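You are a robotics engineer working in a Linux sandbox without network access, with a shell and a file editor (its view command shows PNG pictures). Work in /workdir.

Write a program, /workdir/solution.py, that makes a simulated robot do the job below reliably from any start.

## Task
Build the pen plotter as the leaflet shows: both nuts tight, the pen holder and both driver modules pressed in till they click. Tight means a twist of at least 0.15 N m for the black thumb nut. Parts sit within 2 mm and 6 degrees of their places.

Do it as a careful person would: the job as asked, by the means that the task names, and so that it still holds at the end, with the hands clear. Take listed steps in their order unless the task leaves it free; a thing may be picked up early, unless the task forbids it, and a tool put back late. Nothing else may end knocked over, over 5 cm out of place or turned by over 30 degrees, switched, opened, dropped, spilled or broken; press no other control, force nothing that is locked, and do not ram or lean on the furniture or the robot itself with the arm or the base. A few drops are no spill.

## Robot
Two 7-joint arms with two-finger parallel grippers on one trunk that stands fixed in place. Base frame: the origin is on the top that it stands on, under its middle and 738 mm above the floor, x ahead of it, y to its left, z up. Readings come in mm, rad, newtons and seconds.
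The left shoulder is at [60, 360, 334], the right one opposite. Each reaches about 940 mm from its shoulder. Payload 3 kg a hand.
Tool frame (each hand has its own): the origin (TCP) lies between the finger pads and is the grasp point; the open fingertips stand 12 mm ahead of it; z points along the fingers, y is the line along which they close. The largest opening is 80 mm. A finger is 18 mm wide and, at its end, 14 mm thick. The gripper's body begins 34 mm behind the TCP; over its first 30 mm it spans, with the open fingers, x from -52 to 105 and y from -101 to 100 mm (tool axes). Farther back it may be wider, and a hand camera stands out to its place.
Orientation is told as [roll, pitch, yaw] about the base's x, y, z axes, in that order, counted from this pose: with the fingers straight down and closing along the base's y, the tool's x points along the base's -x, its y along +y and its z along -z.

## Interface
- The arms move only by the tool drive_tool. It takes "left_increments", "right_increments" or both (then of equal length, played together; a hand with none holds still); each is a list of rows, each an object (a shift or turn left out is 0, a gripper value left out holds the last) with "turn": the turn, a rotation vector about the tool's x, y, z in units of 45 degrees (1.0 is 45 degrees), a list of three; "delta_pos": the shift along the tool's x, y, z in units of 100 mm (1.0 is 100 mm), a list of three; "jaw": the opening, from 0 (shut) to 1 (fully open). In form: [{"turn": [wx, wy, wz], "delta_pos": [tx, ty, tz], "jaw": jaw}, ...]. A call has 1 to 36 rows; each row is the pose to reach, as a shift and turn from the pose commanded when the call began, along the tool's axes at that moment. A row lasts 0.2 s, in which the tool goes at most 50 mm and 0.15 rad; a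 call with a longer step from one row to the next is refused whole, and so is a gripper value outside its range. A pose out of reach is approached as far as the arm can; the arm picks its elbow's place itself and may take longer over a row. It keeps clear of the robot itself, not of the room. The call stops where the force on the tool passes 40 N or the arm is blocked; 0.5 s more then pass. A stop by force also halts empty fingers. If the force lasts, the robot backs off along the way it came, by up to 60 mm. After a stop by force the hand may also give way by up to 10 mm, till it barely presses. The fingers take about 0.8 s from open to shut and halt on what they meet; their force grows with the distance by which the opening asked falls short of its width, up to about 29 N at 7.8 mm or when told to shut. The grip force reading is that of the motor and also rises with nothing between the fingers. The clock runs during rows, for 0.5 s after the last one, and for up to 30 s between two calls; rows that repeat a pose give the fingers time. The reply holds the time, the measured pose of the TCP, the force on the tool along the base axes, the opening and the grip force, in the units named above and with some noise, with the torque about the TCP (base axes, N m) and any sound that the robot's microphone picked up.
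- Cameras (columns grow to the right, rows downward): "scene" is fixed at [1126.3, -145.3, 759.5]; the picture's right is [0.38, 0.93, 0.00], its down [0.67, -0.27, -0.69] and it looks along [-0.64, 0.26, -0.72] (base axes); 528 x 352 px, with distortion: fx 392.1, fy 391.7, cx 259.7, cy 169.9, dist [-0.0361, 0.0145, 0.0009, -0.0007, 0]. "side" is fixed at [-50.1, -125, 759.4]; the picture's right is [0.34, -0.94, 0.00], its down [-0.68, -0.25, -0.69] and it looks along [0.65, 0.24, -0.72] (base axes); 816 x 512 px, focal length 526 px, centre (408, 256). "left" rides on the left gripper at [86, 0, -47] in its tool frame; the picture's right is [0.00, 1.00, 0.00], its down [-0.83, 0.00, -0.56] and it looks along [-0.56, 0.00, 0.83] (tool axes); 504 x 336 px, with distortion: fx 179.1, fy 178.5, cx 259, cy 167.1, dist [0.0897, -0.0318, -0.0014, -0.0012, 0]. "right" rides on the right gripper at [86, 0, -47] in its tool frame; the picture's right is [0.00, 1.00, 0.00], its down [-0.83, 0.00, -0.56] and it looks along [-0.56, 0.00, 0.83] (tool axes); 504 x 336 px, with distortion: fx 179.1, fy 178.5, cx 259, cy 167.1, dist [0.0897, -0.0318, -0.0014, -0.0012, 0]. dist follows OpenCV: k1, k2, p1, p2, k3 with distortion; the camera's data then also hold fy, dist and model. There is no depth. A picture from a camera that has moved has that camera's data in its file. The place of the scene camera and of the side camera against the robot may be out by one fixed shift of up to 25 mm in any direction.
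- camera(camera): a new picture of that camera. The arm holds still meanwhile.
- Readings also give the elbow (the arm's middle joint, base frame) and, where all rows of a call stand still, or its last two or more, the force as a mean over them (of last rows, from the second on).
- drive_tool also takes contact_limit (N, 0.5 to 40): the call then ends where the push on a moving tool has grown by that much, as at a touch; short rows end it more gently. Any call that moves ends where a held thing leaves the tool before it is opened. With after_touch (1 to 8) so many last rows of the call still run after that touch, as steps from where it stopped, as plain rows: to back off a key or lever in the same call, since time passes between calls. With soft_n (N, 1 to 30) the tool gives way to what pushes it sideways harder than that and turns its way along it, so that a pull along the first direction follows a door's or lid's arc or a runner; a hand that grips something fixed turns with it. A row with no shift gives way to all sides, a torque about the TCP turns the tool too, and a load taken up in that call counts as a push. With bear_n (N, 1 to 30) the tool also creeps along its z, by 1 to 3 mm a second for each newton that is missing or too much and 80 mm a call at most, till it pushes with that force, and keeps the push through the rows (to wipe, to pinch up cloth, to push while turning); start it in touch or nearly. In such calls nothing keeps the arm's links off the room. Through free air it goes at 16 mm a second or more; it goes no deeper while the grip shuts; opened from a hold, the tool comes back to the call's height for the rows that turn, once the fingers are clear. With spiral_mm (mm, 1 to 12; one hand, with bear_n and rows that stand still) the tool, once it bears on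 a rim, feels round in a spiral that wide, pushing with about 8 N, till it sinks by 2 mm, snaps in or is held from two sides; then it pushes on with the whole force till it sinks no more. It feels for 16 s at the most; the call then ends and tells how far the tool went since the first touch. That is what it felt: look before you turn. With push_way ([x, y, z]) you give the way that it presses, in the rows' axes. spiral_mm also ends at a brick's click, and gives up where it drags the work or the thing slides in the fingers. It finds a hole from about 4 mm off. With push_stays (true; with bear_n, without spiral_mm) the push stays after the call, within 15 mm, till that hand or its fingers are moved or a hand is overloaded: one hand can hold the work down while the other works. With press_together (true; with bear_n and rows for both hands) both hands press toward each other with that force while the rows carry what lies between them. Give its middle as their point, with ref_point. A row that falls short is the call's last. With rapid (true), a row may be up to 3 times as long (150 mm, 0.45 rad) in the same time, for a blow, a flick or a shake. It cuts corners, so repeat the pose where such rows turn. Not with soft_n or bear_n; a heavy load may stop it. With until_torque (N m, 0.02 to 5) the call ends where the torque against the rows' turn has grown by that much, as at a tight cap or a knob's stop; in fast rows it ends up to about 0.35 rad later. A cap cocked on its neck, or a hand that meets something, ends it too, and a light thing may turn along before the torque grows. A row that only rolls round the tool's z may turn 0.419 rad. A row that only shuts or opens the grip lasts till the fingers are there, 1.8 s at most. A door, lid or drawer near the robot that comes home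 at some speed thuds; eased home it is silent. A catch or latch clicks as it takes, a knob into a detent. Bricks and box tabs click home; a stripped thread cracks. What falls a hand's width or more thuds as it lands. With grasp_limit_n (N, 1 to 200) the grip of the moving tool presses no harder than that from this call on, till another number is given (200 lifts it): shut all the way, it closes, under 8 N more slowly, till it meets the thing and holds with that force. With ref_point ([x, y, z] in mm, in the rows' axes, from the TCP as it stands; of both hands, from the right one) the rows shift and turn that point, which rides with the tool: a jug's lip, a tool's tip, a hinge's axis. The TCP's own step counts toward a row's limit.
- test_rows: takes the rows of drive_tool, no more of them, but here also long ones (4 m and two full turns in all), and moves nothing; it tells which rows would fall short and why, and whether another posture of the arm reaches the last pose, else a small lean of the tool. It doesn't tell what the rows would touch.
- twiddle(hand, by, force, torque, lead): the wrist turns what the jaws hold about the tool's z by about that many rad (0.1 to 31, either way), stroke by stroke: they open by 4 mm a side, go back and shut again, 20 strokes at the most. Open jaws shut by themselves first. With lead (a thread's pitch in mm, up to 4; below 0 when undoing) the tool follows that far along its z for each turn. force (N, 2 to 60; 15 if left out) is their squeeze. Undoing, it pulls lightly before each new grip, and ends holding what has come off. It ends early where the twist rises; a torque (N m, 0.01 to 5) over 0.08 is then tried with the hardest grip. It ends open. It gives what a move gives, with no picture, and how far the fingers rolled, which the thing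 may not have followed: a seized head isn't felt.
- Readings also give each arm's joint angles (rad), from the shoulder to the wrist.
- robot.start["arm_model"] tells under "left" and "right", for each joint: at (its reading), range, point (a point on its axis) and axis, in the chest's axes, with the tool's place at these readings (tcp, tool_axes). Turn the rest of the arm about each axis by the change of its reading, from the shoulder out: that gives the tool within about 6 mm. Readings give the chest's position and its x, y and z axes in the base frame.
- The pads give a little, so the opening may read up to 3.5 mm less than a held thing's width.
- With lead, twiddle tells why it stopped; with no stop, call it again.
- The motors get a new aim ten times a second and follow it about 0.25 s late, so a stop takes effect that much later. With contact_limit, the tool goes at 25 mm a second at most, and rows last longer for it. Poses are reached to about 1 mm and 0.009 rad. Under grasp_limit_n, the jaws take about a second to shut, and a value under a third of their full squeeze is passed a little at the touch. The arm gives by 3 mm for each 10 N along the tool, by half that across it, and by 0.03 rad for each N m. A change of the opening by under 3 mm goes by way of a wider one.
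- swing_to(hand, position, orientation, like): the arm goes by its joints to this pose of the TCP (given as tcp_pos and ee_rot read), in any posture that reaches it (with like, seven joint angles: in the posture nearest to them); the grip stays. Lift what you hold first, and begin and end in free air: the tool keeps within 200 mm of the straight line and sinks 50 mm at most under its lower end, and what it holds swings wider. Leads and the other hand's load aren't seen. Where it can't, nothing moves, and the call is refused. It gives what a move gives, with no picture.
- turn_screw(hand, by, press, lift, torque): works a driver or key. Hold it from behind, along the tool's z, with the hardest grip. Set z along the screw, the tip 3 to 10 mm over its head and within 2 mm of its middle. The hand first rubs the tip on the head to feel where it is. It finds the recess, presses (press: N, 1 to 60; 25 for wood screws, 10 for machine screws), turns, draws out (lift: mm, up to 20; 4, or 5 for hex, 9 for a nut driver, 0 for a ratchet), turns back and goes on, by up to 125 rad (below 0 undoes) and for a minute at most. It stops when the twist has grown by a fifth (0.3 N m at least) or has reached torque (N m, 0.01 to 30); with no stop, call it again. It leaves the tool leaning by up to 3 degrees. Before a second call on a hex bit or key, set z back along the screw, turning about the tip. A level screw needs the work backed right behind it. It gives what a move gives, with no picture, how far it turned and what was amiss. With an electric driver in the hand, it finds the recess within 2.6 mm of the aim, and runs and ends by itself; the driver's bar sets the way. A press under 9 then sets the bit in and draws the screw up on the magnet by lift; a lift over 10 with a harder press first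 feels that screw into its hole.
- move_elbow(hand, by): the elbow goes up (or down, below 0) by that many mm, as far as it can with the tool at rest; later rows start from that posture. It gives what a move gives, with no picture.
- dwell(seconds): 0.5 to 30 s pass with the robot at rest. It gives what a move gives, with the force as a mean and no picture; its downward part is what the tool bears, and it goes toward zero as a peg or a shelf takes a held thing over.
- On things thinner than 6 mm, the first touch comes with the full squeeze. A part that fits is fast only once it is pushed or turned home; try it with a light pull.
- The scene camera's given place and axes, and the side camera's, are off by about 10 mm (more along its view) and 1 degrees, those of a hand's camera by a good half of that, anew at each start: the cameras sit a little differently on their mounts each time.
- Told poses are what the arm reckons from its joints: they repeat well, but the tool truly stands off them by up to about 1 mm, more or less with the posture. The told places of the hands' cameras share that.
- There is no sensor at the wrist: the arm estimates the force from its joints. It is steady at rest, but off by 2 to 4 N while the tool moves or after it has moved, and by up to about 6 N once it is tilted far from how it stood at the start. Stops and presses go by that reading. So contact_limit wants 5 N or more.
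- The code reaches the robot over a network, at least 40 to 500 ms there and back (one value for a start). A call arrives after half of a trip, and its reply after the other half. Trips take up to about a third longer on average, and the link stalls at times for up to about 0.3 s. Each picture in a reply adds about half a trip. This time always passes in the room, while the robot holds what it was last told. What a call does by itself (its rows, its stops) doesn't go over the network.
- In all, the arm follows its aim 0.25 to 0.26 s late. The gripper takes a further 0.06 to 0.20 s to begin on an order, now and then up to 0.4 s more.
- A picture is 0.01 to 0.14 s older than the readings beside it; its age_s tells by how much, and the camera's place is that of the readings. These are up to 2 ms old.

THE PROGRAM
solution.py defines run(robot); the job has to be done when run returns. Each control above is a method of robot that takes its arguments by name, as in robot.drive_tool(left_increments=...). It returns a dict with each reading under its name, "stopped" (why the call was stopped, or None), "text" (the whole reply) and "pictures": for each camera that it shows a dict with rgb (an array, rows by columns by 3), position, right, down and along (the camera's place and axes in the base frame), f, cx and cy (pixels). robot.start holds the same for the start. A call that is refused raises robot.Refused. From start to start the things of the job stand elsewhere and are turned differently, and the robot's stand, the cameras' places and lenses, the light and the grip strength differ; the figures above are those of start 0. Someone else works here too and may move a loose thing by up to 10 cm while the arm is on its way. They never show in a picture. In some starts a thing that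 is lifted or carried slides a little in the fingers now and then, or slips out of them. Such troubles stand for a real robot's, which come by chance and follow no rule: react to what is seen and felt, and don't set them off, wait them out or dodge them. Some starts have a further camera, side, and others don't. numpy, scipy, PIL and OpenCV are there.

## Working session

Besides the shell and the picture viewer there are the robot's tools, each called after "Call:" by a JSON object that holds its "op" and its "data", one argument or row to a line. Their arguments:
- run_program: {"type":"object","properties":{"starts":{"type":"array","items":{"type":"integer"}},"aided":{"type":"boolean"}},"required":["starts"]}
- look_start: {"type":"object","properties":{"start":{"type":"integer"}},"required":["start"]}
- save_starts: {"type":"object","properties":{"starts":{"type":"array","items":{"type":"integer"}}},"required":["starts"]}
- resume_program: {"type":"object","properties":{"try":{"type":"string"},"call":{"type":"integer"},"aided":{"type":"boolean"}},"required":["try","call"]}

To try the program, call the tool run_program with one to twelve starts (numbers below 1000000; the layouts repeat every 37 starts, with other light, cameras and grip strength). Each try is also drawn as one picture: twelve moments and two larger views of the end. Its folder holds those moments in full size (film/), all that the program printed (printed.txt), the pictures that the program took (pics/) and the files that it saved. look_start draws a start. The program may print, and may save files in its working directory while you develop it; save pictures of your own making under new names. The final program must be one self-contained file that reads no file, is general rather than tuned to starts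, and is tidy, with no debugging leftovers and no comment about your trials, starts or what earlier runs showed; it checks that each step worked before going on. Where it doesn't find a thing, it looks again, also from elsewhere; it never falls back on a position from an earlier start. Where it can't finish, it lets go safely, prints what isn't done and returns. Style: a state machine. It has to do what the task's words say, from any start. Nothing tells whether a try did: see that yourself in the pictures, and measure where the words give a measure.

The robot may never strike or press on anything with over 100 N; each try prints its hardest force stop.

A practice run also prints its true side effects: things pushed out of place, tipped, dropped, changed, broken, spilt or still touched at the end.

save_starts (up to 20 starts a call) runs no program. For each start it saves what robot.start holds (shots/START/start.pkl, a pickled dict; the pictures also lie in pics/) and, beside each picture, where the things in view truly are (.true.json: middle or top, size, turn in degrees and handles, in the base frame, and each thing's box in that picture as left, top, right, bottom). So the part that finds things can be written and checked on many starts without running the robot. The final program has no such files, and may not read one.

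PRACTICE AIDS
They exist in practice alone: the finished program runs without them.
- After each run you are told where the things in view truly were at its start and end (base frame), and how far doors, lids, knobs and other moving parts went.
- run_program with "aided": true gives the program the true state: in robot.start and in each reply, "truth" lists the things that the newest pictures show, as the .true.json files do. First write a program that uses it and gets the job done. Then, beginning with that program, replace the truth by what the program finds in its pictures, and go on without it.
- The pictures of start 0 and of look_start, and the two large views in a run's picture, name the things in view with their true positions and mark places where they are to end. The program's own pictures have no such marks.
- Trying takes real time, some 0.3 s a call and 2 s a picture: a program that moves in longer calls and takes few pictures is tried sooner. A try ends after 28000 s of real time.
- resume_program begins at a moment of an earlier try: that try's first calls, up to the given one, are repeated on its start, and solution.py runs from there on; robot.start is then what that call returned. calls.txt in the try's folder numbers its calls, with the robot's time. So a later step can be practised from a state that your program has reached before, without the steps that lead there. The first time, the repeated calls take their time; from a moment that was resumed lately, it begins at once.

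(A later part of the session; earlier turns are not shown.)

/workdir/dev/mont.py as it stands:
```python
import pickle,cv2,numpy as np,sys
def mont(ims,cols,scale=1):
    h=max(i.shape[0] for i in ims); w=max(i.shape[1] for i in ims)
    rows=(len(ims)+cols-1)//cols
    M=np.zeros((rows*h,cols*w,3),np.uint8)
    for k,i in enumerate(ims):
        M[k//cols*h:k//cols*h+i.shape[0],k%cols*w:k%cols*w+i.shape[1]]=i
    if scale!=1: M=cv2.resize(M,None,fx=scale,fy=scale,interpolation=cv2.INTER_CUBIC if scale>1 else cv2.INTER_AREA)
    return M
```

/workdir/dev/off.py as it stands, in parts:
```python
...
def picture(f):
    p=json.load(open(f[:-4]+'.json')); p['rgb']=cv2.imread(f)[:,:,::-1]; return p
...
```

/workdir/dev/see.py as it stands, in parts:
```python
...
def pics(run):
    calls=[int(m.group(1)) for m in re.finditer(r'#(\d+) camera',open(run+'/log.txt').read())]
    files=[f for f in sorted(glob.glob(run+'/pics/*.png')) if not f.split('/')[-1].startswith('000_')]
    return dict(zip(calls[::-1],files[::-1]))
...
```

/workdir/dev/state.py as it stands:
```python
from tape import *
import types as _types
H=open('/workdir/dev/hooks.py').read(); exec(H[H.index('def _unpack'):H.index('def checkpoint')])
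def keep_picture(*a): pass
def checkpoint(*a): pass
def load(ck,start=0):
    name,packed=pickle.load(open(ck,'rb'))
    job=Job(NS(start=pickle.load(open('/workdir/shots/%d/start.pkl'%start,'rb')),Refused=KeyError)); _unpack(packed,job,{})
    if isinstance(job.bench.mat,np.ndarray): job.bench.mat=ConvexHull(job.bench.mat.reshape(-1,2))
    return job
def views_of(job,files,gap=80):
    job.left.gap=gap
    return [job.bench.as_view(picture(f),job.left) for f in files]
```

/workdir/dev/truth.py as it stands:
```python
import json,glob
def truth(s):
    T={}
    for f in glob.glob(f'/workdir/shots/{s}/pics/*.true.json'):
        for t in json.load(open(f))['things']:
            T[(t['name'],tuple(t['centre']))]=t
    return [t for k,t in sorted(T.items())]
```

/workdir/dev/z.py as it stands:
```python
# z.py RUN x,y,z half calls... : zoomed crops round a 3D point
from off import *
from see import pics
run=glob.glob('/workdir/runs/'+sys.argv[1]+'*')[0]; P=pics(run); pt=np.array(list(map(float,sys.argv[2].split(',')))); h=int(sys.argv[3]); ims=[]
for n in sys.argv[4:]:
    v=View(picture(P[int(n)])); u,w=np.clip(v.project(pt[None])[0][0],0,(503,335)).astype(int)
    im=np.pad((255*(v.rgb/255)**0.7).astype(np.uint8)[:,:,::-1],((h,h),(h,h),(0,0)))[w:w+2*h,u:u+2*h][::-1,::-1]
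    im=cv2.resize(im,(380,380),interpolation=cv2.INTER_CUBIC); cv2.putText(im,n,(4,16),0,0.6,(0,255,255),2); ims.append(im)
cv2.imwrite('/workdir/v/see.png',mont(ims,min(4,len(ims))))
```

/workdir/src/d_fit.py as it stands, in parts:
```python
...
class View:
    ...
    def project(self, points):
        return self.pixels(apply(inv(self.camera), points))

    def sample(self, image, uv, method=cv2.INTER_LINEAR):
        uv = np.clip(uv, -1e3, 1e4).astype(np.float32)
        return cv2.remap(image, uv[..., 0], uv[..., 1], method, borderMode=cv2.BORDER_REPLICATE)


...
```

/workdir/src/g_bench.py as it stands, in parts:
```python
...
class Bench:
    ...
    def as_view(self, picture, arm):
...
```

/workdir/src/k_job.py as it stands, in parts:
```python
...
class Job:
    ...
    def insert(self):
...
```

View /workdir/v/a.png

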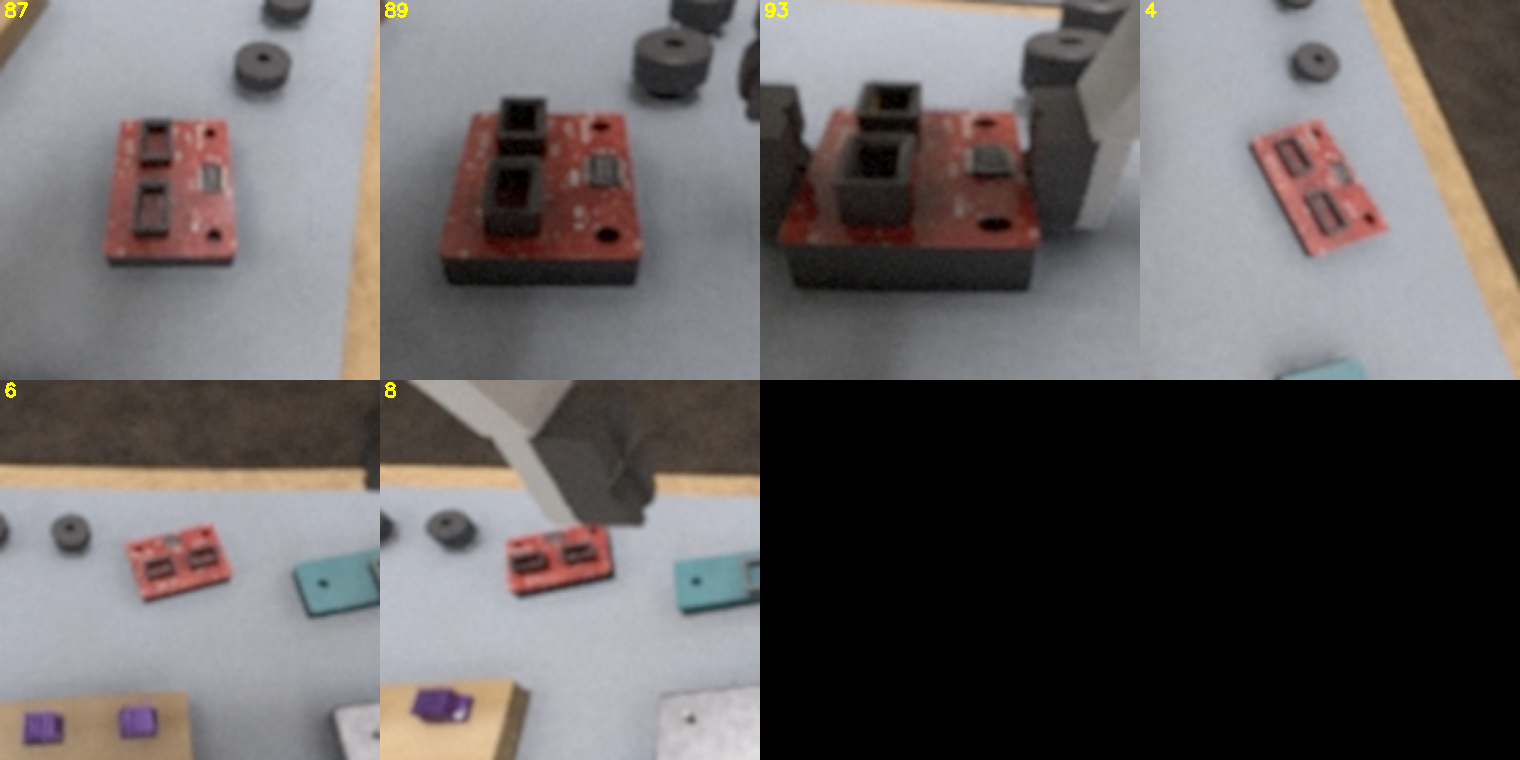

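```bash
cd /workdir/dev; export OMP_NUM_THREADS=1 OPENBLAS_NUM_THREADS=1; timeout 100 python z.py 024_start12 520,130,40 100 268 270 272 274 276 279 282 284; cp ../v/see.png ../v/a.png; cat ../src/b_shape.py; cat hr.sh; ls; cat off.py
```

```text
# ----------------------------------------------------------------------------
# Shapes: coloured boxes and round bars, with the edges that a picture shows of them
# ----------------------------------------------------------------------------

EDGE_STEP = 1.5


class Shape:
    def __init__(self):
        self.boxes, self.box_colours = np.zeros((0, 2, 3)), []
        self.bars, self.bar_colours = [], []
        self.marks = []
        self.points = np.zeros((0, 3))
        self.tangents = np.zeros((0, 3))

    def line(self, a, b, trim=1.5):
        a, b = np.array(a, float), np.array(b, float)
        length = norm(b - a)
        if length > 2 * trim + 1:
            steps = np.linspace(trim, length - trim, min(70, int(length / EDGE_STEP + 0.37)))
            self._add_edge(a + np.outer(steps / length, b - a), (b - a) / length)
        return self

    def rectangle(self, x, y, z, width, depth):
        corners = [(x + i * width / 2, y + j * depth / 2, z) for i, j in ((-1, -1), (1, -1), (1, 1), (-1, 1))]
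        for k in range(4):
            self.line(corners[k - 1], corners[k])
        return self

    def circle(self, x, y, z, diameter):
        angles = np.linspace(0, 2 * np.pi, max(16, int(np.pi * diameter / EDGE_STEP)), endpoint=False)
        cos, sin, nil = np.cos(angles), np.sin(angles), 0 * angles
        self._add_edge(np.c_[cos, sin, nil] * diameter / 2 + (x, y, z), np.c_[-sin, cos, nil])
        return self

    def solid(self, colour, x, y, foot, top, width, depth):
        """A box without edges."""
        corners = [(x - width / 2, y - depth / 2, foot), (x + width / 2, y + depth / 2, top)]
        self.boxes = np.concatenate([self.boxes, [corners]])
        self.box_colours.append(colour)
        return self

    def block(self, colour, x, y, foot, top, width, depth, foot_edge=True):
        self.solid(colour, x, y, foot, top, width, depth).rectangle(x, y, top, width, depth)
        for i, j in itertools.product((-0.5, 0.5), repeat=2):
            self.line((x + i * width, y + j * depth, foot), (x + i * width, y + j * depth, top), 2)
        return self.rectangle(x, y, foot, width, depth) if foot_edge else self

    def pocket(self, colour, x, y, foot, top, width, depth, wall, mouth=1.3):
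        """Four walls round a hollow whose visible rim lies `mouth` under their top."""
        for side in (-1, 1):
            self.solid(colour, x + side * (width - wall) / 2, y, foot, top - mouth, wall, depth)
            self.solid(colour, x, y + side * (depth - wall) / 2, foot, top - mouth, width, wall)
            self.solid(colour, x + side * (width - 1) / 2, y, foot, top, 1, depth)
            self.solid(colour, x, y + side * (depth - 1) / 2, foot, top, width, 1)
        self.rectangle(x, y, top - mouth, width - 2 * wall, depth - 2 * wall)
        return self.rectangle(x, y, top, width, depth).rectangle(x, y, foot, width, depth)

    def bar(self, colour, start, axis, length, diameter, flare=0):
        """A cylinder from `start` along the axis with that index. Its flanks lean out by `flare`; None hides them."""
        self.bars.append((np.array(start, float), axis, length, diameter / 2, flare))
        self.bar_colours.append(colour)
        return self

    def drum(self, colour, foot, top, diameter):
        self.circle(0, 0, foot, diameter).circle(0, 0, top, diameter)
        return self.bar(colour, (0, 0, foot), 2, top - foot, diameter)

    def label(self, colour, x, y, z, width, depth):
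        self.marks.append((colour, np.array([x, y, z]), np.array([width / 2, depth / 2, 0.1]), np.inf))
        return self.rectangle(x, y, z, width, depth)

    def hole(self, x, y, z, diameter):
        self.marks.append(('black', np.array([x, y, z]), np.array([diameter / 2, diameter / 2, 0.1]), 2))
        return self.circle(x, y, z, diameter)

    def _add_edge(self, points, tangents):
        self.points = np.vstack([self.points, points])
        self.tangents = np.vstack([self.tangents, np.broadcast_to(tangents, points.shape)])

    def edges(self, eye):
        """Points and tangents of all edges, the flanks of the bars as seen from `eye` included."""
        points, tangents = [self.points], [self.tangents]
        for start, axis, length, radius, flare in self.bars:
            along = np.eye(3)[axis]
            toward = (eye - start) * (1 - along)
            distance = norm(toward)
            if flare is None or distance < abs(radius + flare * (eye - start)[axis]) + 2:
                continue
            toward /= distance
            cos = (radius + flare * (eye - start)[axis]) / distance
            steps = np.linspace(1, length - 1, max(2, int(length / EDGE_STEP + 0.37)))
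            for side in (-1, 1):
                outward = cos * toward + side * np.sqrt(1 - cos * cos) * np.cross(along, toward)
                points.append(start + radius * outward + np.outer(steps, along + flare * outward))
                tangents.append(np.tile(along + flare * outward, (len(steps), 1)))
        return np.vstack(points), np.vstack(tangents)

    def depths(self, eye, rays, margin=0.0):
        """For each solid and ray from `eye`, the multiple of the ray at which it enters, or infinity."""
        rays = np.where(np.abs(rays) < 1e-9, 1e-9, rays)
        enter, leave = np.zeros((len(self.boxes), len(rays))), np.inf
        for k in range(3):
            a = (self.boxes[:, :1, k] - margin - eye[k]) / rays[:, k]
            b = (self.boxes[:, 1:, k] + margin - eye[k]) / rays[:, k]
            enter, leave = np.maximum(enter, np.minimum(a, b)), np.minimum(leave, np.maximum(a, b))
        depths = [np.where((0 < enter) & (enter < leave), enter, np.inf)]
        for start, axis, length, radius, _ in self.bars:
            across = [k for k in range(3) if k != axis]
            offset, flat = (eye - start)[across], rays[:, across]
            square = (flat * flat).sum(1)
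            middle = -(flat @ offset) / square
            half = np.sqrt(np.maximum(middle ** 2 - (offset @ offset - (radius + margin) ** 2) / square, 0))
            a = (start[axis] - margin - eye[axis]) / rays[:, axis]
            b = (start[axis] + length + margin - eye[axis]) / rays[:, axis]
            enter, leave = np.maximum(middle - half, np.minimum(a, b)), np.minimum(middle + half, np.maximum(a, b))
            depths.append(np.where((0 < enter) & (enter < leave), enter, np.inf))
        return np.vstack(depths)

    def hides(self, eye, points, margin):
        """Which of the points are hidden from `eye` by this shape, grown by `margin`."""
        rays = points - eye
        return self.depths(eye, rays, margin).min(0) < 1 - max(0.5, 3 * margin) / norm(rays, axis=1)

    def paint(self, eye, rays):
        """For each ray the index of the colour that it meets (-1 for none), and its depth."""
        depths = self.depths(eye, rays)
        depth = depths.min(0)
        hit = np.flatnonzero(np.isfinite(depth))
        colours = np.full(len(rays), -1)
        palette = np.array([COLOURS.index(colour) for colour in self.box_colours + self.bar_colours])
        colours[hit] = palette[depths[:, hit].argmin(0)]
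        points = eye + rays[hit] * depth[hit, None]
        for colour, middle, half, order in self.marks:
            colours[hit[norm((points - middle) / half, order, axis=1) < 1]] = COLOURS.index(colour)
        return colours, depth

    def cloud(self, step):
        """Points all over the shape's solids, about `step` apart."""
        def run(low, high):
            return np.linspace(low, high, int((high - low) / step) + 2)
        points = []
        for low, high in self.boxes:
            grid = np.stack(np.meshgrid(*map(run, low, high)), -1).reshape(-1, 3)
            points.append(grid[((grid == low) | (grid == high)).any(1)])
        for start, axis, length, radius, _ in self.bars:
            angles = np.linspace(0, 2 * np.pi, 4 * max(3, int(2 * radius / step)), endpoint=False)
            ring = np.roll(np.c_[0 * angles, np.cos(angles), np.sin(angles)], axis, 1) * radius
            points += [start + ring + k * np.eye(3)[axis] for k in run(0, length)]
        return np.vstack(points)

    @cached_property
    def probes(self):
        """A few hundred points spread through the shape's outline, to sample its colours by."""
        points = self.cloud(np.ptp(self.cloud(50), axis=0).max() / 50)
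        points = points[np.random.default_rng(0).permutation(len(points))[:300]]
        return points + 0.06 * (points.mean(0) - points)

    def centre_of_mass(self):
        masses = [np.prod(high - low) for low, high in self.boxes]
        masses += [np.pi * radius ** 2 * length for _, _, length, radius, _ in self.bars]
        middles = [*self.boxes.mean(1)]
        middles += [start + np.eye(3)[axis] * length / 2 for start, axis, length, *_ in self.bars]
        return np.average(middles, 0, masses)

    def distances(self, points):
        """How far each point lies outside the shape; below 0 inside."""
        beyond = np.maximum(self.boxes[:, None, 0] - points, points - self.boxes[:, None, 1])
        for start, axis, length, radius, _ in self.bars:
            along, across = (points - start)[:, axis], norm(np.delete(points - start, axis, 1), axis=1)
            beyond = np.concatenate([beyond, [np.c_[across - radius, -along, along - length]]])
        return (norm(np.maximum(beyond, 0), axis=2) + np.minimum(beyond.max(2), 0)).min(0)


export OMP_NUM_THREADS=1 OPENBLAS_NUM_THREADS=1; cd /workdir/dev; w=$1; shift
python3 hr.py $w 0/2 "$@" > /tmp/a.txt 2>&1 & python3 hr.py $w 1/2 "$@" > /tmp/b.txt 2>&1; wait
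grep -hv "^  " /tmp/a.txt /tmp/b.txt | sort > /tmp/hr_$w.txt; echo "$w: $(wc -l < /tmp/hr_$w.txt) cases"; grep "MISS\|Error\|line" /tmp/hr_$w.txt
cam.py
cases.py
cl.py
col.pkl
col.py
col2.pkl
col2.py
crop.py
det.py
droptest.py
ed.py
ev.sh
far.py
fs.py
h1.py
h2.py
h3.py
h4.py
h5.py
hooks.py
hr.py
hr.sh
ik.py
j1.py
lf.py
lg.sh
lib0.py
m1.pkl
m1.py
m2.py
m3.pkl
m3.py
m4.py
m5.pkl
m5.py
mc.py
mc2.py
meas.py
mont.py
mp.py
off.py
p2.py
p3.py
pa.py
pb.py
pc.py
pl.py
pn.py
q.py
rt.py
see.py
sl.py
sliptest.py
sliptest2.py
sm.py
state.py
sv.py
t1.py
tape.py
truth.py
x1.py
z.py
import sys,pickle,glob,os,json,time; sys.path.insert(0,'/workdir/dev')
SRC=''.join(open(f).read() for f in sorted(glob.glob('/workdir/src/*.py')))
exec(compile(SRC,'SRC','exec'))
from mont import mont
from truth import truth
np.set_printoptions(precision=2,suppress=True,linewidth=170)
def picture(f):
    p=json.load(open(f[:-4]+'.json')); p['rgb']=cv2.imread(f)[:,:,::-1]; return p
def mkview(f,mount,gap=80,slack=(0.4,0.06)):
    v=View(picture(f)); v.name=f
    v.tool=v.told@inv(CAMERA); v.slack=Unknown(np.eye(4),spread(*slack))
    v.links=[v.tool,v.slack,CAMERA,mount]; v.blockers=[(hand_shape(gap),[v.tool,v.slack])]
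    return v
def draw(v,sights,sc=3,box=None):
    im=cv2.resize((255*(v.rgb/255)**0.7).astype(np.uint8)[:,:,::-1],None,fx=sc,fy=sc,interpolation=cv2.INTER_CUBIC)
    for s in sights:
        if s.view is not v or not len(s.points): continue
        uv=v.pixels(apply(s.to_camera(),s.points))[0]; m=s.misfit()
        for (x,y),mm,st in zip(uv,m,s.strength):
            col=(0,255,0) if abs(mm)<0.8 and st>LEAST_EDGE else (0,0,255)
            cv2.circle(im,(int(((x+.5)*sc-.5)*16),int(((y+.5)*sc-.5)*16)),12,col,-1,cv2.LINE_AA,4)
    if box is not None: im=im[max(0,box[1])*sc:box[3]*sc,max(0,box[0])*sc:box[2]*sc]
    return np.ascontiguousarray(im[::-1,::-1])
def ortho(v,T,x0,x1,y0,y1,z,res):
    xs,ys=np.meshgrid(np.arange(x0,x1,res),np.arange(y1,y0,-res))
    uv,ins=v.project(apply(T,np.stack([xs,ys,0*xs+z],-1)))
    im=(255*(np.clip(v.sample(v.rgb,uv),0,255)/255)**0.7).astype(np.uint8)[:,:,::-1]*ins[...,None].astype(np.uint8)
    return np.ascontiguousarray(im)
def grid(im,x0,x1,y0,y1,res,step=10):
    for x in range(int(np.ceil(x0/step)*step),int(x1),step):
        u=int(round((x-x0)/res)); cv2.line(im,(u,0),(u,6),(0,255,255)); cv2.putText(im,str(x),(u-8,18),0,0.35,(0,255,255))
        for y in range(int(np.ceil(y0/step)*step),int(y1),step): cv2.circle(im,(u,int(round((y1-y)/res))),1,(0,255,255),-1)
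    for y in range(int(np.ceil(y0/step)*step),int(y1),step):
        w=int(round((y1-y)/res)); cv2.putText(im,str(y),(2,w+3),0,0.35,(0,255,255))
    return im
NAMES={'plotter base':'base','bed sled':'sled','paper bed':'bed','plotter gantry':'gantry','sled motor':'motor','spacer tube':'spacer','controller board':'controller','plotter pen':'pen','black thumb nut':'nut','driver module':'module','pen holder':'holder','pen plotter leaflet':'leaflet'}
def true_poses(things):
    out=[]
    for t in things:
        k=NAMES.get(t['name'])
        if k is None: continue
        T=pose(t['centre'][0],t['centre'][1],t['foot_top_z'][0],t['yaw'])
        if k=='base': T=raised(T,16)
        if k=='nut' and T[2,3]<2: T[2,3]=2
        if k=='motor': T=T@pose(0,24.5)
        if k=='leaflet': T=T@pose(0,-96,1,roll=63)
        out.append((k,T))
        if k=='holder': out.append(('rack',raised(T@pose(24,-31),-6)))
    return out
VERBOSE=[False]
def log(*a):
    if VERBOSE[0]: print(*a)
def attitude(T):
    return '%s h%.0f p%.0f r%.0f' % (T[:3, 3].round(), heading_of(T), np.degrees(np.arctan2(T[2, 0], -T[2, 2])), np.degrees(np.arcsin(T[2, 1])))
from types import SimpleNamespace as NS
def true_job(s):
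    robot=NS(start=pickle.load(open(f'/workdir/shots/{s}/start.pkl','rb')))
    J=Job(robot); B=J.bench; B.mat=ConvexHull(np.array([[170,-90],[885,-90],[885,400],[170,400]],float))
    for k,T in true_poses(truth(s)):
        t=next(t for t in B.things if t.kind.name==k and t.T is None); B.put(t,T)
    return J
TRIED=[]
def keep_tried(hunt,how,t):
    T=t[3]; P=apply(T,hunt.kind.cloud); prop=min([th.kind.shape.distances(apply(inv(th.T),P)).min() for th in hunt.known if th.kind is not LEAFLET]+[99])
    TRIED.append(dict(how=how,score=t[0]-0.1*(how!='leaning'),edges=t[1],q=t[2],T=T,prop=prop,low=P[:,2].min()))
def keep_picture(*a): pass
```

View /workdir/v/a.png

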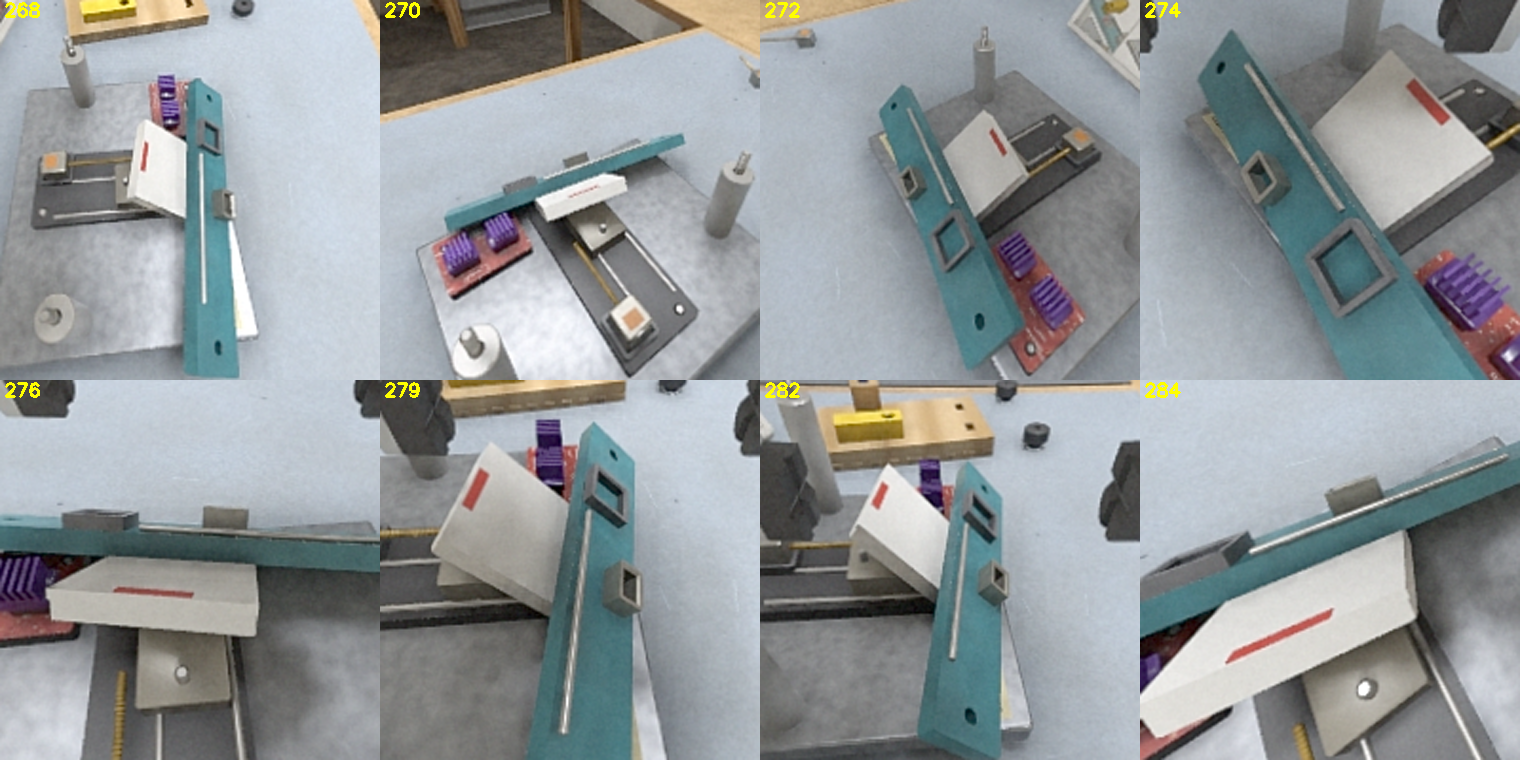

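```bash
cd /workdir/dev; cat hr.py; cat cases.py | head -80; cat /tmp/hr_near.txt | cut -c1-150 | head -70; cat hooks.py
```

```text
# hr.py far|near part/of : hunt regression on recorded searches
from far import *
def log(*a): pass
import off; off.log=log
RUNS=['021_start2','021_start3','021_start11','019_start5']+[os.path.basename(d) for d in sorted(glob.glob('/workdir/runs/0[2-9]*')) if int(os.path.basename(d)[:3])>21 and os.path.exists(d+'/log.txt')]
SKIP={'019_start5@%d'%n for n in (391,423,455,485,548,580,610,674,708,878,115)}
def all_cases(which,runs):
    for name,job,thing,files,truth in cases(runs):
        if name in SKIP: continue
        if which=='far': yield name,job,thing,files,truth,around(np.r_[thing.middle[:2],20],200); continue
        run,n=name.split('@'); d=glob.glob('/workdir/runs/'+run+'*')[0]; P=pics(d); last=[]; c=0
        for l in open(d+'/log.txt'):
            m=re.match(r'\s*#(\d+) (\w+)',l)
            if m:
                c=int(m.group(1))
                if m.group(2)=='camera': last.append(c)
            if c>int(n) and l.startswith('=='): break
            if c>int(n) and 'hunted' in l:
                p=np.array(re.search(r'\[(.*?)\]',l).group(1).split(),float)
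                if norm(p-truth['centre'])<25:
                    yield name,job,thing,[P[k] for k in last[-3:]],truth,around(p,30+thing.kind.size/3); break
if __name__=='__main__':
    which=sys.argv[1]; part,of=map(int,sys.argv[2].split('/')); only=sys.argv[3:]
    runs=sorted({o.split('@')[0] for o in only}) or RUNS
    for k,(name,job,thing,files,truth,area) in enumerate(all_cases(which,runs)):
        if k%of!=part or only and name not in only and name.split('@')[0] not in only: continue
        views=views_of(job,files); t0=time.time()
        if which=='near' and norm(job.bench.base.middle-truth['centre'])<200: job.bench.measure_plotter(views)
        T,q=job.bench.hunt(views,thing,area)
        m=apply(T,thing.kind.middle); e=norm(m-truth['centre']); l,tl=lean_of(T),truth['tilt']
        if thing.kind is SPACER: l,tl=min(l,180-l),min(tl,180-tl)
        bad=e>20 if which=='far' else e>3.5 or abs(l-tl)>5
        print('%s %s:%.0f q%.2f l%.0f/%.0f %.0fs%s'%(name[2:].replace('_start','s'),thing.kind.name[:4],e,q,l,tl,time.time()-t0,' MISS' if bad else ''),flush=True)
from see import *
def cases(s,run='018'):
    d='/workdir/runs/%s_start%d'%(run,s); P=pics(d)
    out=[eval(l[5:]) for l in open(d+'/log.txt') if l.startswith('CASE')]
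    for c in out:
        a,b,e=c['calls']; c['far']=[P[n] for n in sorted(P) if a<n<=b]; c['near']=[P[n] for n in sorted(P) if b<n<=e]; c['start']=s; c['dir']=d
    return out
if __name__=='__main__':
    ims=[]
    for s in (4,7,11):
        for c in cases(s):
            if not c['near']: continue
            im=cv2.imread(c['near'][0]); im=(255*(im/255)**0.7).astype(np.uint8)[::-1,::-1][78:258,155:335]; im=cv2.resize(im,None,fx=1.1,fy=1.1,interpolation=cv2.INTER_CUBIC)
            cv2.putText(im,'%d %s %d'%(s,c['kind'],c['true']['tilt']),(4,16),0,0.55,(0,255,255),2); ims.append(im)
    cv2.imwrite('../v/see.png',mont(ims,8))
1s11@122 cont:1 q0.88 l13/14 9s
1s11@151 cont:0 q0.89 l0/0 7s
1s11@50 moto:1 q0.82 l0/0 6s
1s11@95 bed:1 q0.86 l0/0 7s
1s2@173 spac:1 q0.89 l89/90 6s
1s2@208 spac:1 q0.88 l0/0 5s
1s2@380 hold:1 q0.91 l90/90 10s
1s2@414 hold:1 q0.92 l180/180 7s
1s2@444 hold:0 q0.90 l90/90 4s
1s2@474 hold:0 q0.89 l11/11 4s
1s2@70 bed:1 q0.95 l0/0 9s
1s3@154 moto:1 q0.85 l1/0 7s
1s3@316 nut:1 q0.96 l0/0 3s
1s3@383 nut:1 q0.96 l0/0 3s
1s3@419 moto:1 q0.92 l0/0 4s
1s3@49 moto:1 q0.82 l90/90 8s
1s3@516 hold:1 q0.90 l0/0 5s
1s3@568 pen:1 q0.90 l87/86 13s
9s5@145 sled:1 q0.86 l0/0 12s
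9s5@195 moto:1 q0.84 l1/0 3s
9s5@301 modu:1 q0.93 l0/0 5s
9s5@331 modu:1 q0.85 l90/90 4s
9s5@362 modu:1 q0.88 l90/93 5s
9s5@518 modu:1 q0.85 l90/90 4s
9s5@61 sled:23 q0.51 l179/10 8s MISS
9s5@641 modu:1 q0.78 l90/93 4s
9s5@740 modu:0 q0.82 l1/0 4s
9s5@840 gant:1 q0.77 l0/0 11s
9s5@89 sled:1 q0.71 l18/18 12s


import os as _os, time as _time, pickle as _pickle, traceback as _tb, types as _types, sys as _sys
np.set_printoptions(precision=2, suppress=True, linewidth=200)
_LOG = open('log.txt', 'w')
_SPY = []
LIMIT = 2600
DROPS = {}
SEED = 0
_JOB = []
_DONE = set()
SEARCHES = 14
UNTIL = None
_COUNT = Counter()
def log(*a):
    print(*a, file=_LOG, flush=True)
def attitude(T):
    return '%s h%.0f p%.0f r%.0f' % (T[:3, 3].round(), heading_of(T), np.degrees(np.arctan2(T[2, 0], -T[2, 2])), np.degrees(np.arcsin(T[2, 1])))
def keep_picture(view, sights):
    if not hasattr(view, 'drawn'):
        view.drawn = cv2.resize((255 * (view.rgb / 255) ** 0.7).astype(np.uint8)[:, :, ::-1], None, fx=3, fy=3, interpolation=cv2.INTER_CUBIC)
        view.number = _SPY[0].n
    for s in sights:
        if s.view is view and len(s.points):
            for (x, y), m, st in zip(view.pixels(apply(s.to_camera(), s.points))[0], s.misfit(), s.strength):
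                cv2.circle(view.drawn, (int(((x + .5) * 3 - .5) * 16), int(((y + .5) * 3 - .5) * 16)), 13, (0, 255, 0) if abs(m) < 0.8 and st > LEAST_EDGE else (0, 0, 255), -1, cv2.LINE_AA, 4)
    cv2.imwrite('fit%03d.jpg' % view.number, view.drawn[::-1, ::-1], [cv2.IMWRITE_JPEG_QUALITY, 90])
def keep_tried(*a): pass
def _pack(o, job, seen):
    if isinstance(o, Kind): return ('K', o.name)
    if isinstance(o, Step) and o.parent: return ('S', o.name)
    if isinstance(o, ConvexHull): return ('H', o.points[o.vertices])
    if isinstance(o, Spy): return ('R',)
    if isinstance(o, Shape) or isinstance(o, View): return ('V', None)
    if isinstance(o, _types.MethodType): return ('M', o.__name__)
    if isinstance(o, (list, tuple, set)): return ('L', type(o).__name__, [_pack(x, job, seen) for x in o])
    if isinstance(o, dict): return ('D', type(o).__name__, [(_pack(k, job, seen), _pack(v, job, seen)) for k, v in o.items()])
    if type(o).__name__ in globals() and hasattr(o, '__dict__') and isinstance(globals()[type(o).__name__], type):
        if id(o) in seen: return ('I', id(o))
        seen.add(id(o)); return ('O', id(o), type(o).__name__, {k: _pack(v, job, seen) for k, v in o.__dict__.items()})
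    return ('V', o)
def _unpack(p, job, made):
    t = p[0]
    if t == 'K': return next(k for k in SUPPLY if k.name == p[1])
    if t == 'S': return next(k for k in STEPS if k.name == p[1])
    if t == 'H': return ConvexHull(p[1])
    if t == 'R': return job.robot
    if t == 'M': return getattr(job, p[1])
    if t == 'L': return {'list': list, 'tuple': tuple, 'set': set}[p[1]](_unpack(x, job, made) for x in p[2])
    if t == 'D':
        import collections
        return {'dict': dict, 'Counter': collections.Counter}[p[1]]({_unpack(k, job, made): _unpack(v, job, made) for k, v in p[2]})
    if t == 'I': return made[p[1]]
    if t == 'O':
        o = made[p[1]] = job if p[2] == 'Job' else object.__new__(globals()[p[2]])
        for k, v in p[3].items(): o.__dict__[k] = _unpack(v, job, made)
        if o is job: job.left.neighbour, job.right.neighbour = job.right.skeleton(PARKED['right']), job.left.skeleton(PARKED['left'])
        return o
    return p[1]
def checkpoint(job, state):
    _COUNT[state.__name__] += 1
    _JOB[:] = [job]
    _os.makedirs('ck', exist_ok=True)
    if _time.time() - _SPY[0].t0 > LIMIT: raise RuntimeError('development limit reached')
    _pickle.dump((state.__name__, _pack(job, job, set())), open('ck/%03d_%s.pkl' % (_SPY[0].n, state.__name__), 'wb'))
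    if _COUNT['search'] > SEARCHES or job.troubles > SEARCHES or (UNTIL and UNTIL(job, state)): raise RuntimeError('development stop')
class Spy:
    def __init__(self, robot):
        self.robot, self.start, self.Refused = robot, robot.start, robot.Refused
        self.n, self.t0, self.truth = 0, _time.time(), {}
        self.tape = open('tape.pkl', 'wb')
        self.keep('start', {}, robot.start)
        _SPY[:] = [self]
    def keep(self, name, kw, rep):
        slim = rep
        if isinstance(rep, dict):
            slim = dict(rep)
            slim['pictures'] = {c: {k: v for k, v in p.items() if k != 'rgb'} for c, p in rep.get('pictures', {}).items()}
            for t in rep.get('truth') or []:
                key = (tuple(t['centre']), t.get('yaw'), t.get('tilt'))
                if key not in self.truth.setdefault(t['name'], set()):
                    if self.n: log('     TRUE', t['name'], t['centre'], t.get('yaw'), t.get('tilt'), t.get('foot_top_z'))
                    self.truth[t['name']].add(key)
        _pickle.dump((name, kw, slim), self.tape); self.tape.flush()
    def inject(self, name, kw):
        job = _JOB and _JOB[0]
        if not (name == 'drive_tool' and job and job.state.__name__ == 'carry' and job.arm.load and job.plan.step.parent): return None
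        step = job.plan.step
        if step.name in _DONE: return None
        _DONE.add(step.name)
        rnd = np.random.default_rng([SEED, STEPS.index(step), int(abs(job.bench.base.T[0, 3]) / 5)])
        if rnd.random() > DROPS.get(step.name, DROPS.get(step.kind.name, DROPS.get('any', 0))): return None
        key = job.arm.side + '_increments'
        rows = [dict(r) for r in kw[key]]
        k = int(rnd.integers(1, len(rows)))
        rows = (rows + rows[-1:] * 3)[:k + 3]
        for r in rows[k:]: r['jaw'] = min(1, (job.arm.gap + 12) / 80)
        log('INJECT', step.name, k, len(kw[key]))
        self.robot.drive_tool(**{key: rows}); self.n += 1
        rep = dict(self.robot.drive_tool(**{key: [{'jaw': 0}]}))
        rep['stopped'] = 'the held thing left the tool'
        return rep
    def __getattr__(self, name):
        def call(**kw):
            self.n += 1
            if self.n > 1200 or _time.time() - self.t0 > LIMIT: raise RuntimeError('development limit reached')
            brief = ' '.join('%s=%s' % (k.replace('_increments', ''), len(v) if k.endswith('increments') else np.round(v, 2).tolist() if isinstance(v, (list, float)) else v) for k, v in kw.items())
            try:
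                rep = self.inject(name, kw) or getattr(self.robot, name)(**kw)
            except self.Refused as e:
                log('  #%d %s %s REFUSED %s' % (self.n, name, brief, e)); self.keep(name, kw, str(e)); raise
            side = kw.get('hand') or ('right' if 'right_increments' in kw else 'left')
            extra = [l for l in rep['text'].split('\n') if not l.startswith(('left_', 'right_', 'chest', 'time', 'left joints', 'right joints', 'taken', 'truth'))]
            if name == 'camera':
                log('  #%d camera %s' % (self.n, kw['camera']))
            elif side + '_tcp_pos' in rep:
                log('  #%d t=%.0f %s' % (self.n, rep['time'], brief if name == 'drive_tool' else name + ' ' + brief), np.array(rep[side + '_tcp_pos']), np.degrees(rep[side + '_ee_rot']).round(1), 'F', np.array(rep[side + '_ft_force']), 'gap', rep[side + '_finger_gap'], *extra)
            else:
                log('  #%d %s' % (self.n, name), *extra)
            self.keep(name, kw, rep)
            return rep
        return call
def _no_screw(self):
    self.arm.load, self.plan.part.fastened = None, True
    self.hold = raised(np.eye(4), 0) @ self.hold
    if self.height_left() > 7.5: raise Trouble('nut sits high')
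    return self.release
_no_screw.__name__ = 'screw'
_run = run
def run(robot):
    spy = Spy(robot)
    try:
        import signal
        def late(*a): raise RuntimeError('development alarm')
        signal.signal(signal.SIGALRM, late); signal.alarm(LIMIT + 200)
    except Exception as e:
        log('no alarm', e)
    try:
        if RESUME:
            name, packed = _pickle.load(open(RESUME, 'rb'))
            spy.n = int(_os.path.basename(RESUME)[:3])
            spy.start = _pickle.load(open('/workdir/shots/0/start.pkl', 'rb'))
            job = Job(spy); _unpack(packed, job, {})
            job.state = getattr(job, name)
            job.run()
        else:
            _run(spy)
    except Exception:
        log(_tb.format_exc()); print(_tb.format_exc()[-400:] if 'development' not in _tb.format_exc()[-60:] else 'dev stop')
    log('real time %.0f cpu %.0f' % (_time.time() - spy.t0, _time.process_time()))
def skip_screwing():
    Job.screw = _no_screw
    old = Bench.notice
    Bench.notice = lambda self, views, things, least=GONE: old(self, views, [t for t in things if not (t.kind is NUT and t.step)], least)
```

```bash
cd /workdir/dev; export OMP_NUM_THREADS=1 OPENBLAS_NUM_THREADS=1; cat ed.py; grep -h -B3 "hunted" ../runs/02[0-4]*/log.txt | awk '/hunt [a-z]+ /{ if (!s) s=$3" "$4 } /hunted/{print $2, $3, s; s=""} /^--/{s=""}' | sort -k2 -n | awk '{printf "%s:%s/%s/%s  ", substr($1,1,4),$2,$3,$4}'; cat > /tmp/t.py <<'E'
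import sys; sys.path.insert(0,'/workdir/dev')
from off import *
from see import pics
from state import load
run='/workdir/runs/024_start6'; P=pics(run)
job=load(sorted(glob.glob(run+'/ck/*_search.pkl'))[1])
for n in (100,102,104,108,110,119,121):
    v=job.bench.as_view(picture(P[n]),job.left)
    uv,ins=v.project(np.array([[[603+dx,36+dy,16.] for dx in (-8,0,8) for dy in (-4,0,4)]]))
    print(n, np.median(v.sample(v.tones,uv)[0],0))
E
timeout 100 python /tmp/t.py
```

```text
def sub(p,a,b):
    p='/workdir/src/'+p; s=open(p).read(); assert s.count(a)==1,(p,s.count(a),a); open(p,'w').write(s.replace(a,b))
cont:0.12/-0.20/-96  bed:0.15/0.09/0  cont:0.15/0.00/0  gant:0.15/0.00/0  cont:0.20/-0.20/-9  moto:0.23/0.25/-105  cont:0.27/-0.07/-69  moto:0.32/0.17/-50  moto:0.32/0.23/-168  moto:0.35/0.17/-65  cont:0.36/0.04/-17  cont:0.40/-0.01/-21  cont:0.40/-0.03/4  moto:0.40/0.25/-28  bed:0.41/-0.00/-120  bed:0.41/-0.07/-92  cont:0.41/0.09/202  cont:0.42/0.02/65  moto:0.42/0.16/-21  moto:0.42/0.28/-23  bed:0.43/0.04/-74  moto:0.43/0.08/-27  moto:0.43/0.24/-22  moto:0.44/0.28/-19  cont:0.45/0.00/39  bed:0.46/0.01/-17  moto:0.46/0.05/-8  moto:0.47/0.30/-8  bed:0.50/0.08/-3  moto:0.51/0.23/3  bed:0.53/-0.00/34  moto:0.53/0.25/16  gant:0.54/0.52/78  moto:0.54/0.12/19  cont:0.55/-0.29/47  gant:0.56/0.36/79  gant:0.56/0.52/113  bed:0.57/-0.00/84  bed:0.57/-0.01/83  moto:0.58/0.23/17  bed:0.59/0.02/89  bed:0.62/0.20/177  modu:0.65/0.63/64  moto:0.65/0.16/21  modu:0.73/0.64/102  sled:0.75/0.22/416  sled:0.77/0.51/646  moto:0.78/0.67/282  pen:0.80/0.84/249  moto:0.82/0.64/295  moto:0.82/0.95/337  modu:0.84/0.71/140  moto:0.85/0.80/341  bed:0.86/0.29/492  moto:0.86/0.97/367  cont:0.88/0.87/693  spac:0.88/0.81/368  spac:0.88/1.10/328  cont:0.89/0.97/728  cont:0.89/0.98/727  gant:0.89/1.04/1084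  hold:0.89/0.83/507  modu:0.89/0.69/146  modu:0.89/0.79/172  pen:0.89/0.98/304  gant:0.90/0.90/950  hold:0.90/0.49/558  hold:0.90/1.02/459  modu:0.90/0.65/164  nut:0.90/0.74/241  cont:0.91/0.80/806  cont:0.91/0.84/742  hold:0.91/0.55/448  modu:0.91/0.69/187  modu:0.91/0.88/304  pen:0.91/1.00/287  bed:0.92/1.22/459  hold:0.92/0.83/556  pen:0.92/1.01/328  pen:0.92/1.08/327  cont:0.93/0.94/807  moto:0.93/0.88/405  pen:0.93/1.15/342  pen:0.94/1.01/337  pen:0.94/1.02/301  pen:0.94/1.10/373  bed:0.95/1.15/486  nut:0.95/1.15/252  pen:0.95/1.11/358  bed:0.96/0.41/302  nut:0.96/1.18/255  pen:0.96/1.08/368  pen:0.97/1.09/361  bed:0.98/0.41/671  pen:0.99/1.14/386  100 [ 0.1  -0.01 -0.67]
102 [ 0.1  -0.01 -0.26]
104 [ 0.11 -0.01 -0.93]
108 [ 0.1  -0.01 -0.26]
110 [ 0.12 -0.   -1.15]
119 [ 0.1  -0.01 -0.64]
121 [ 0.1  -0.01 -0.65]
```

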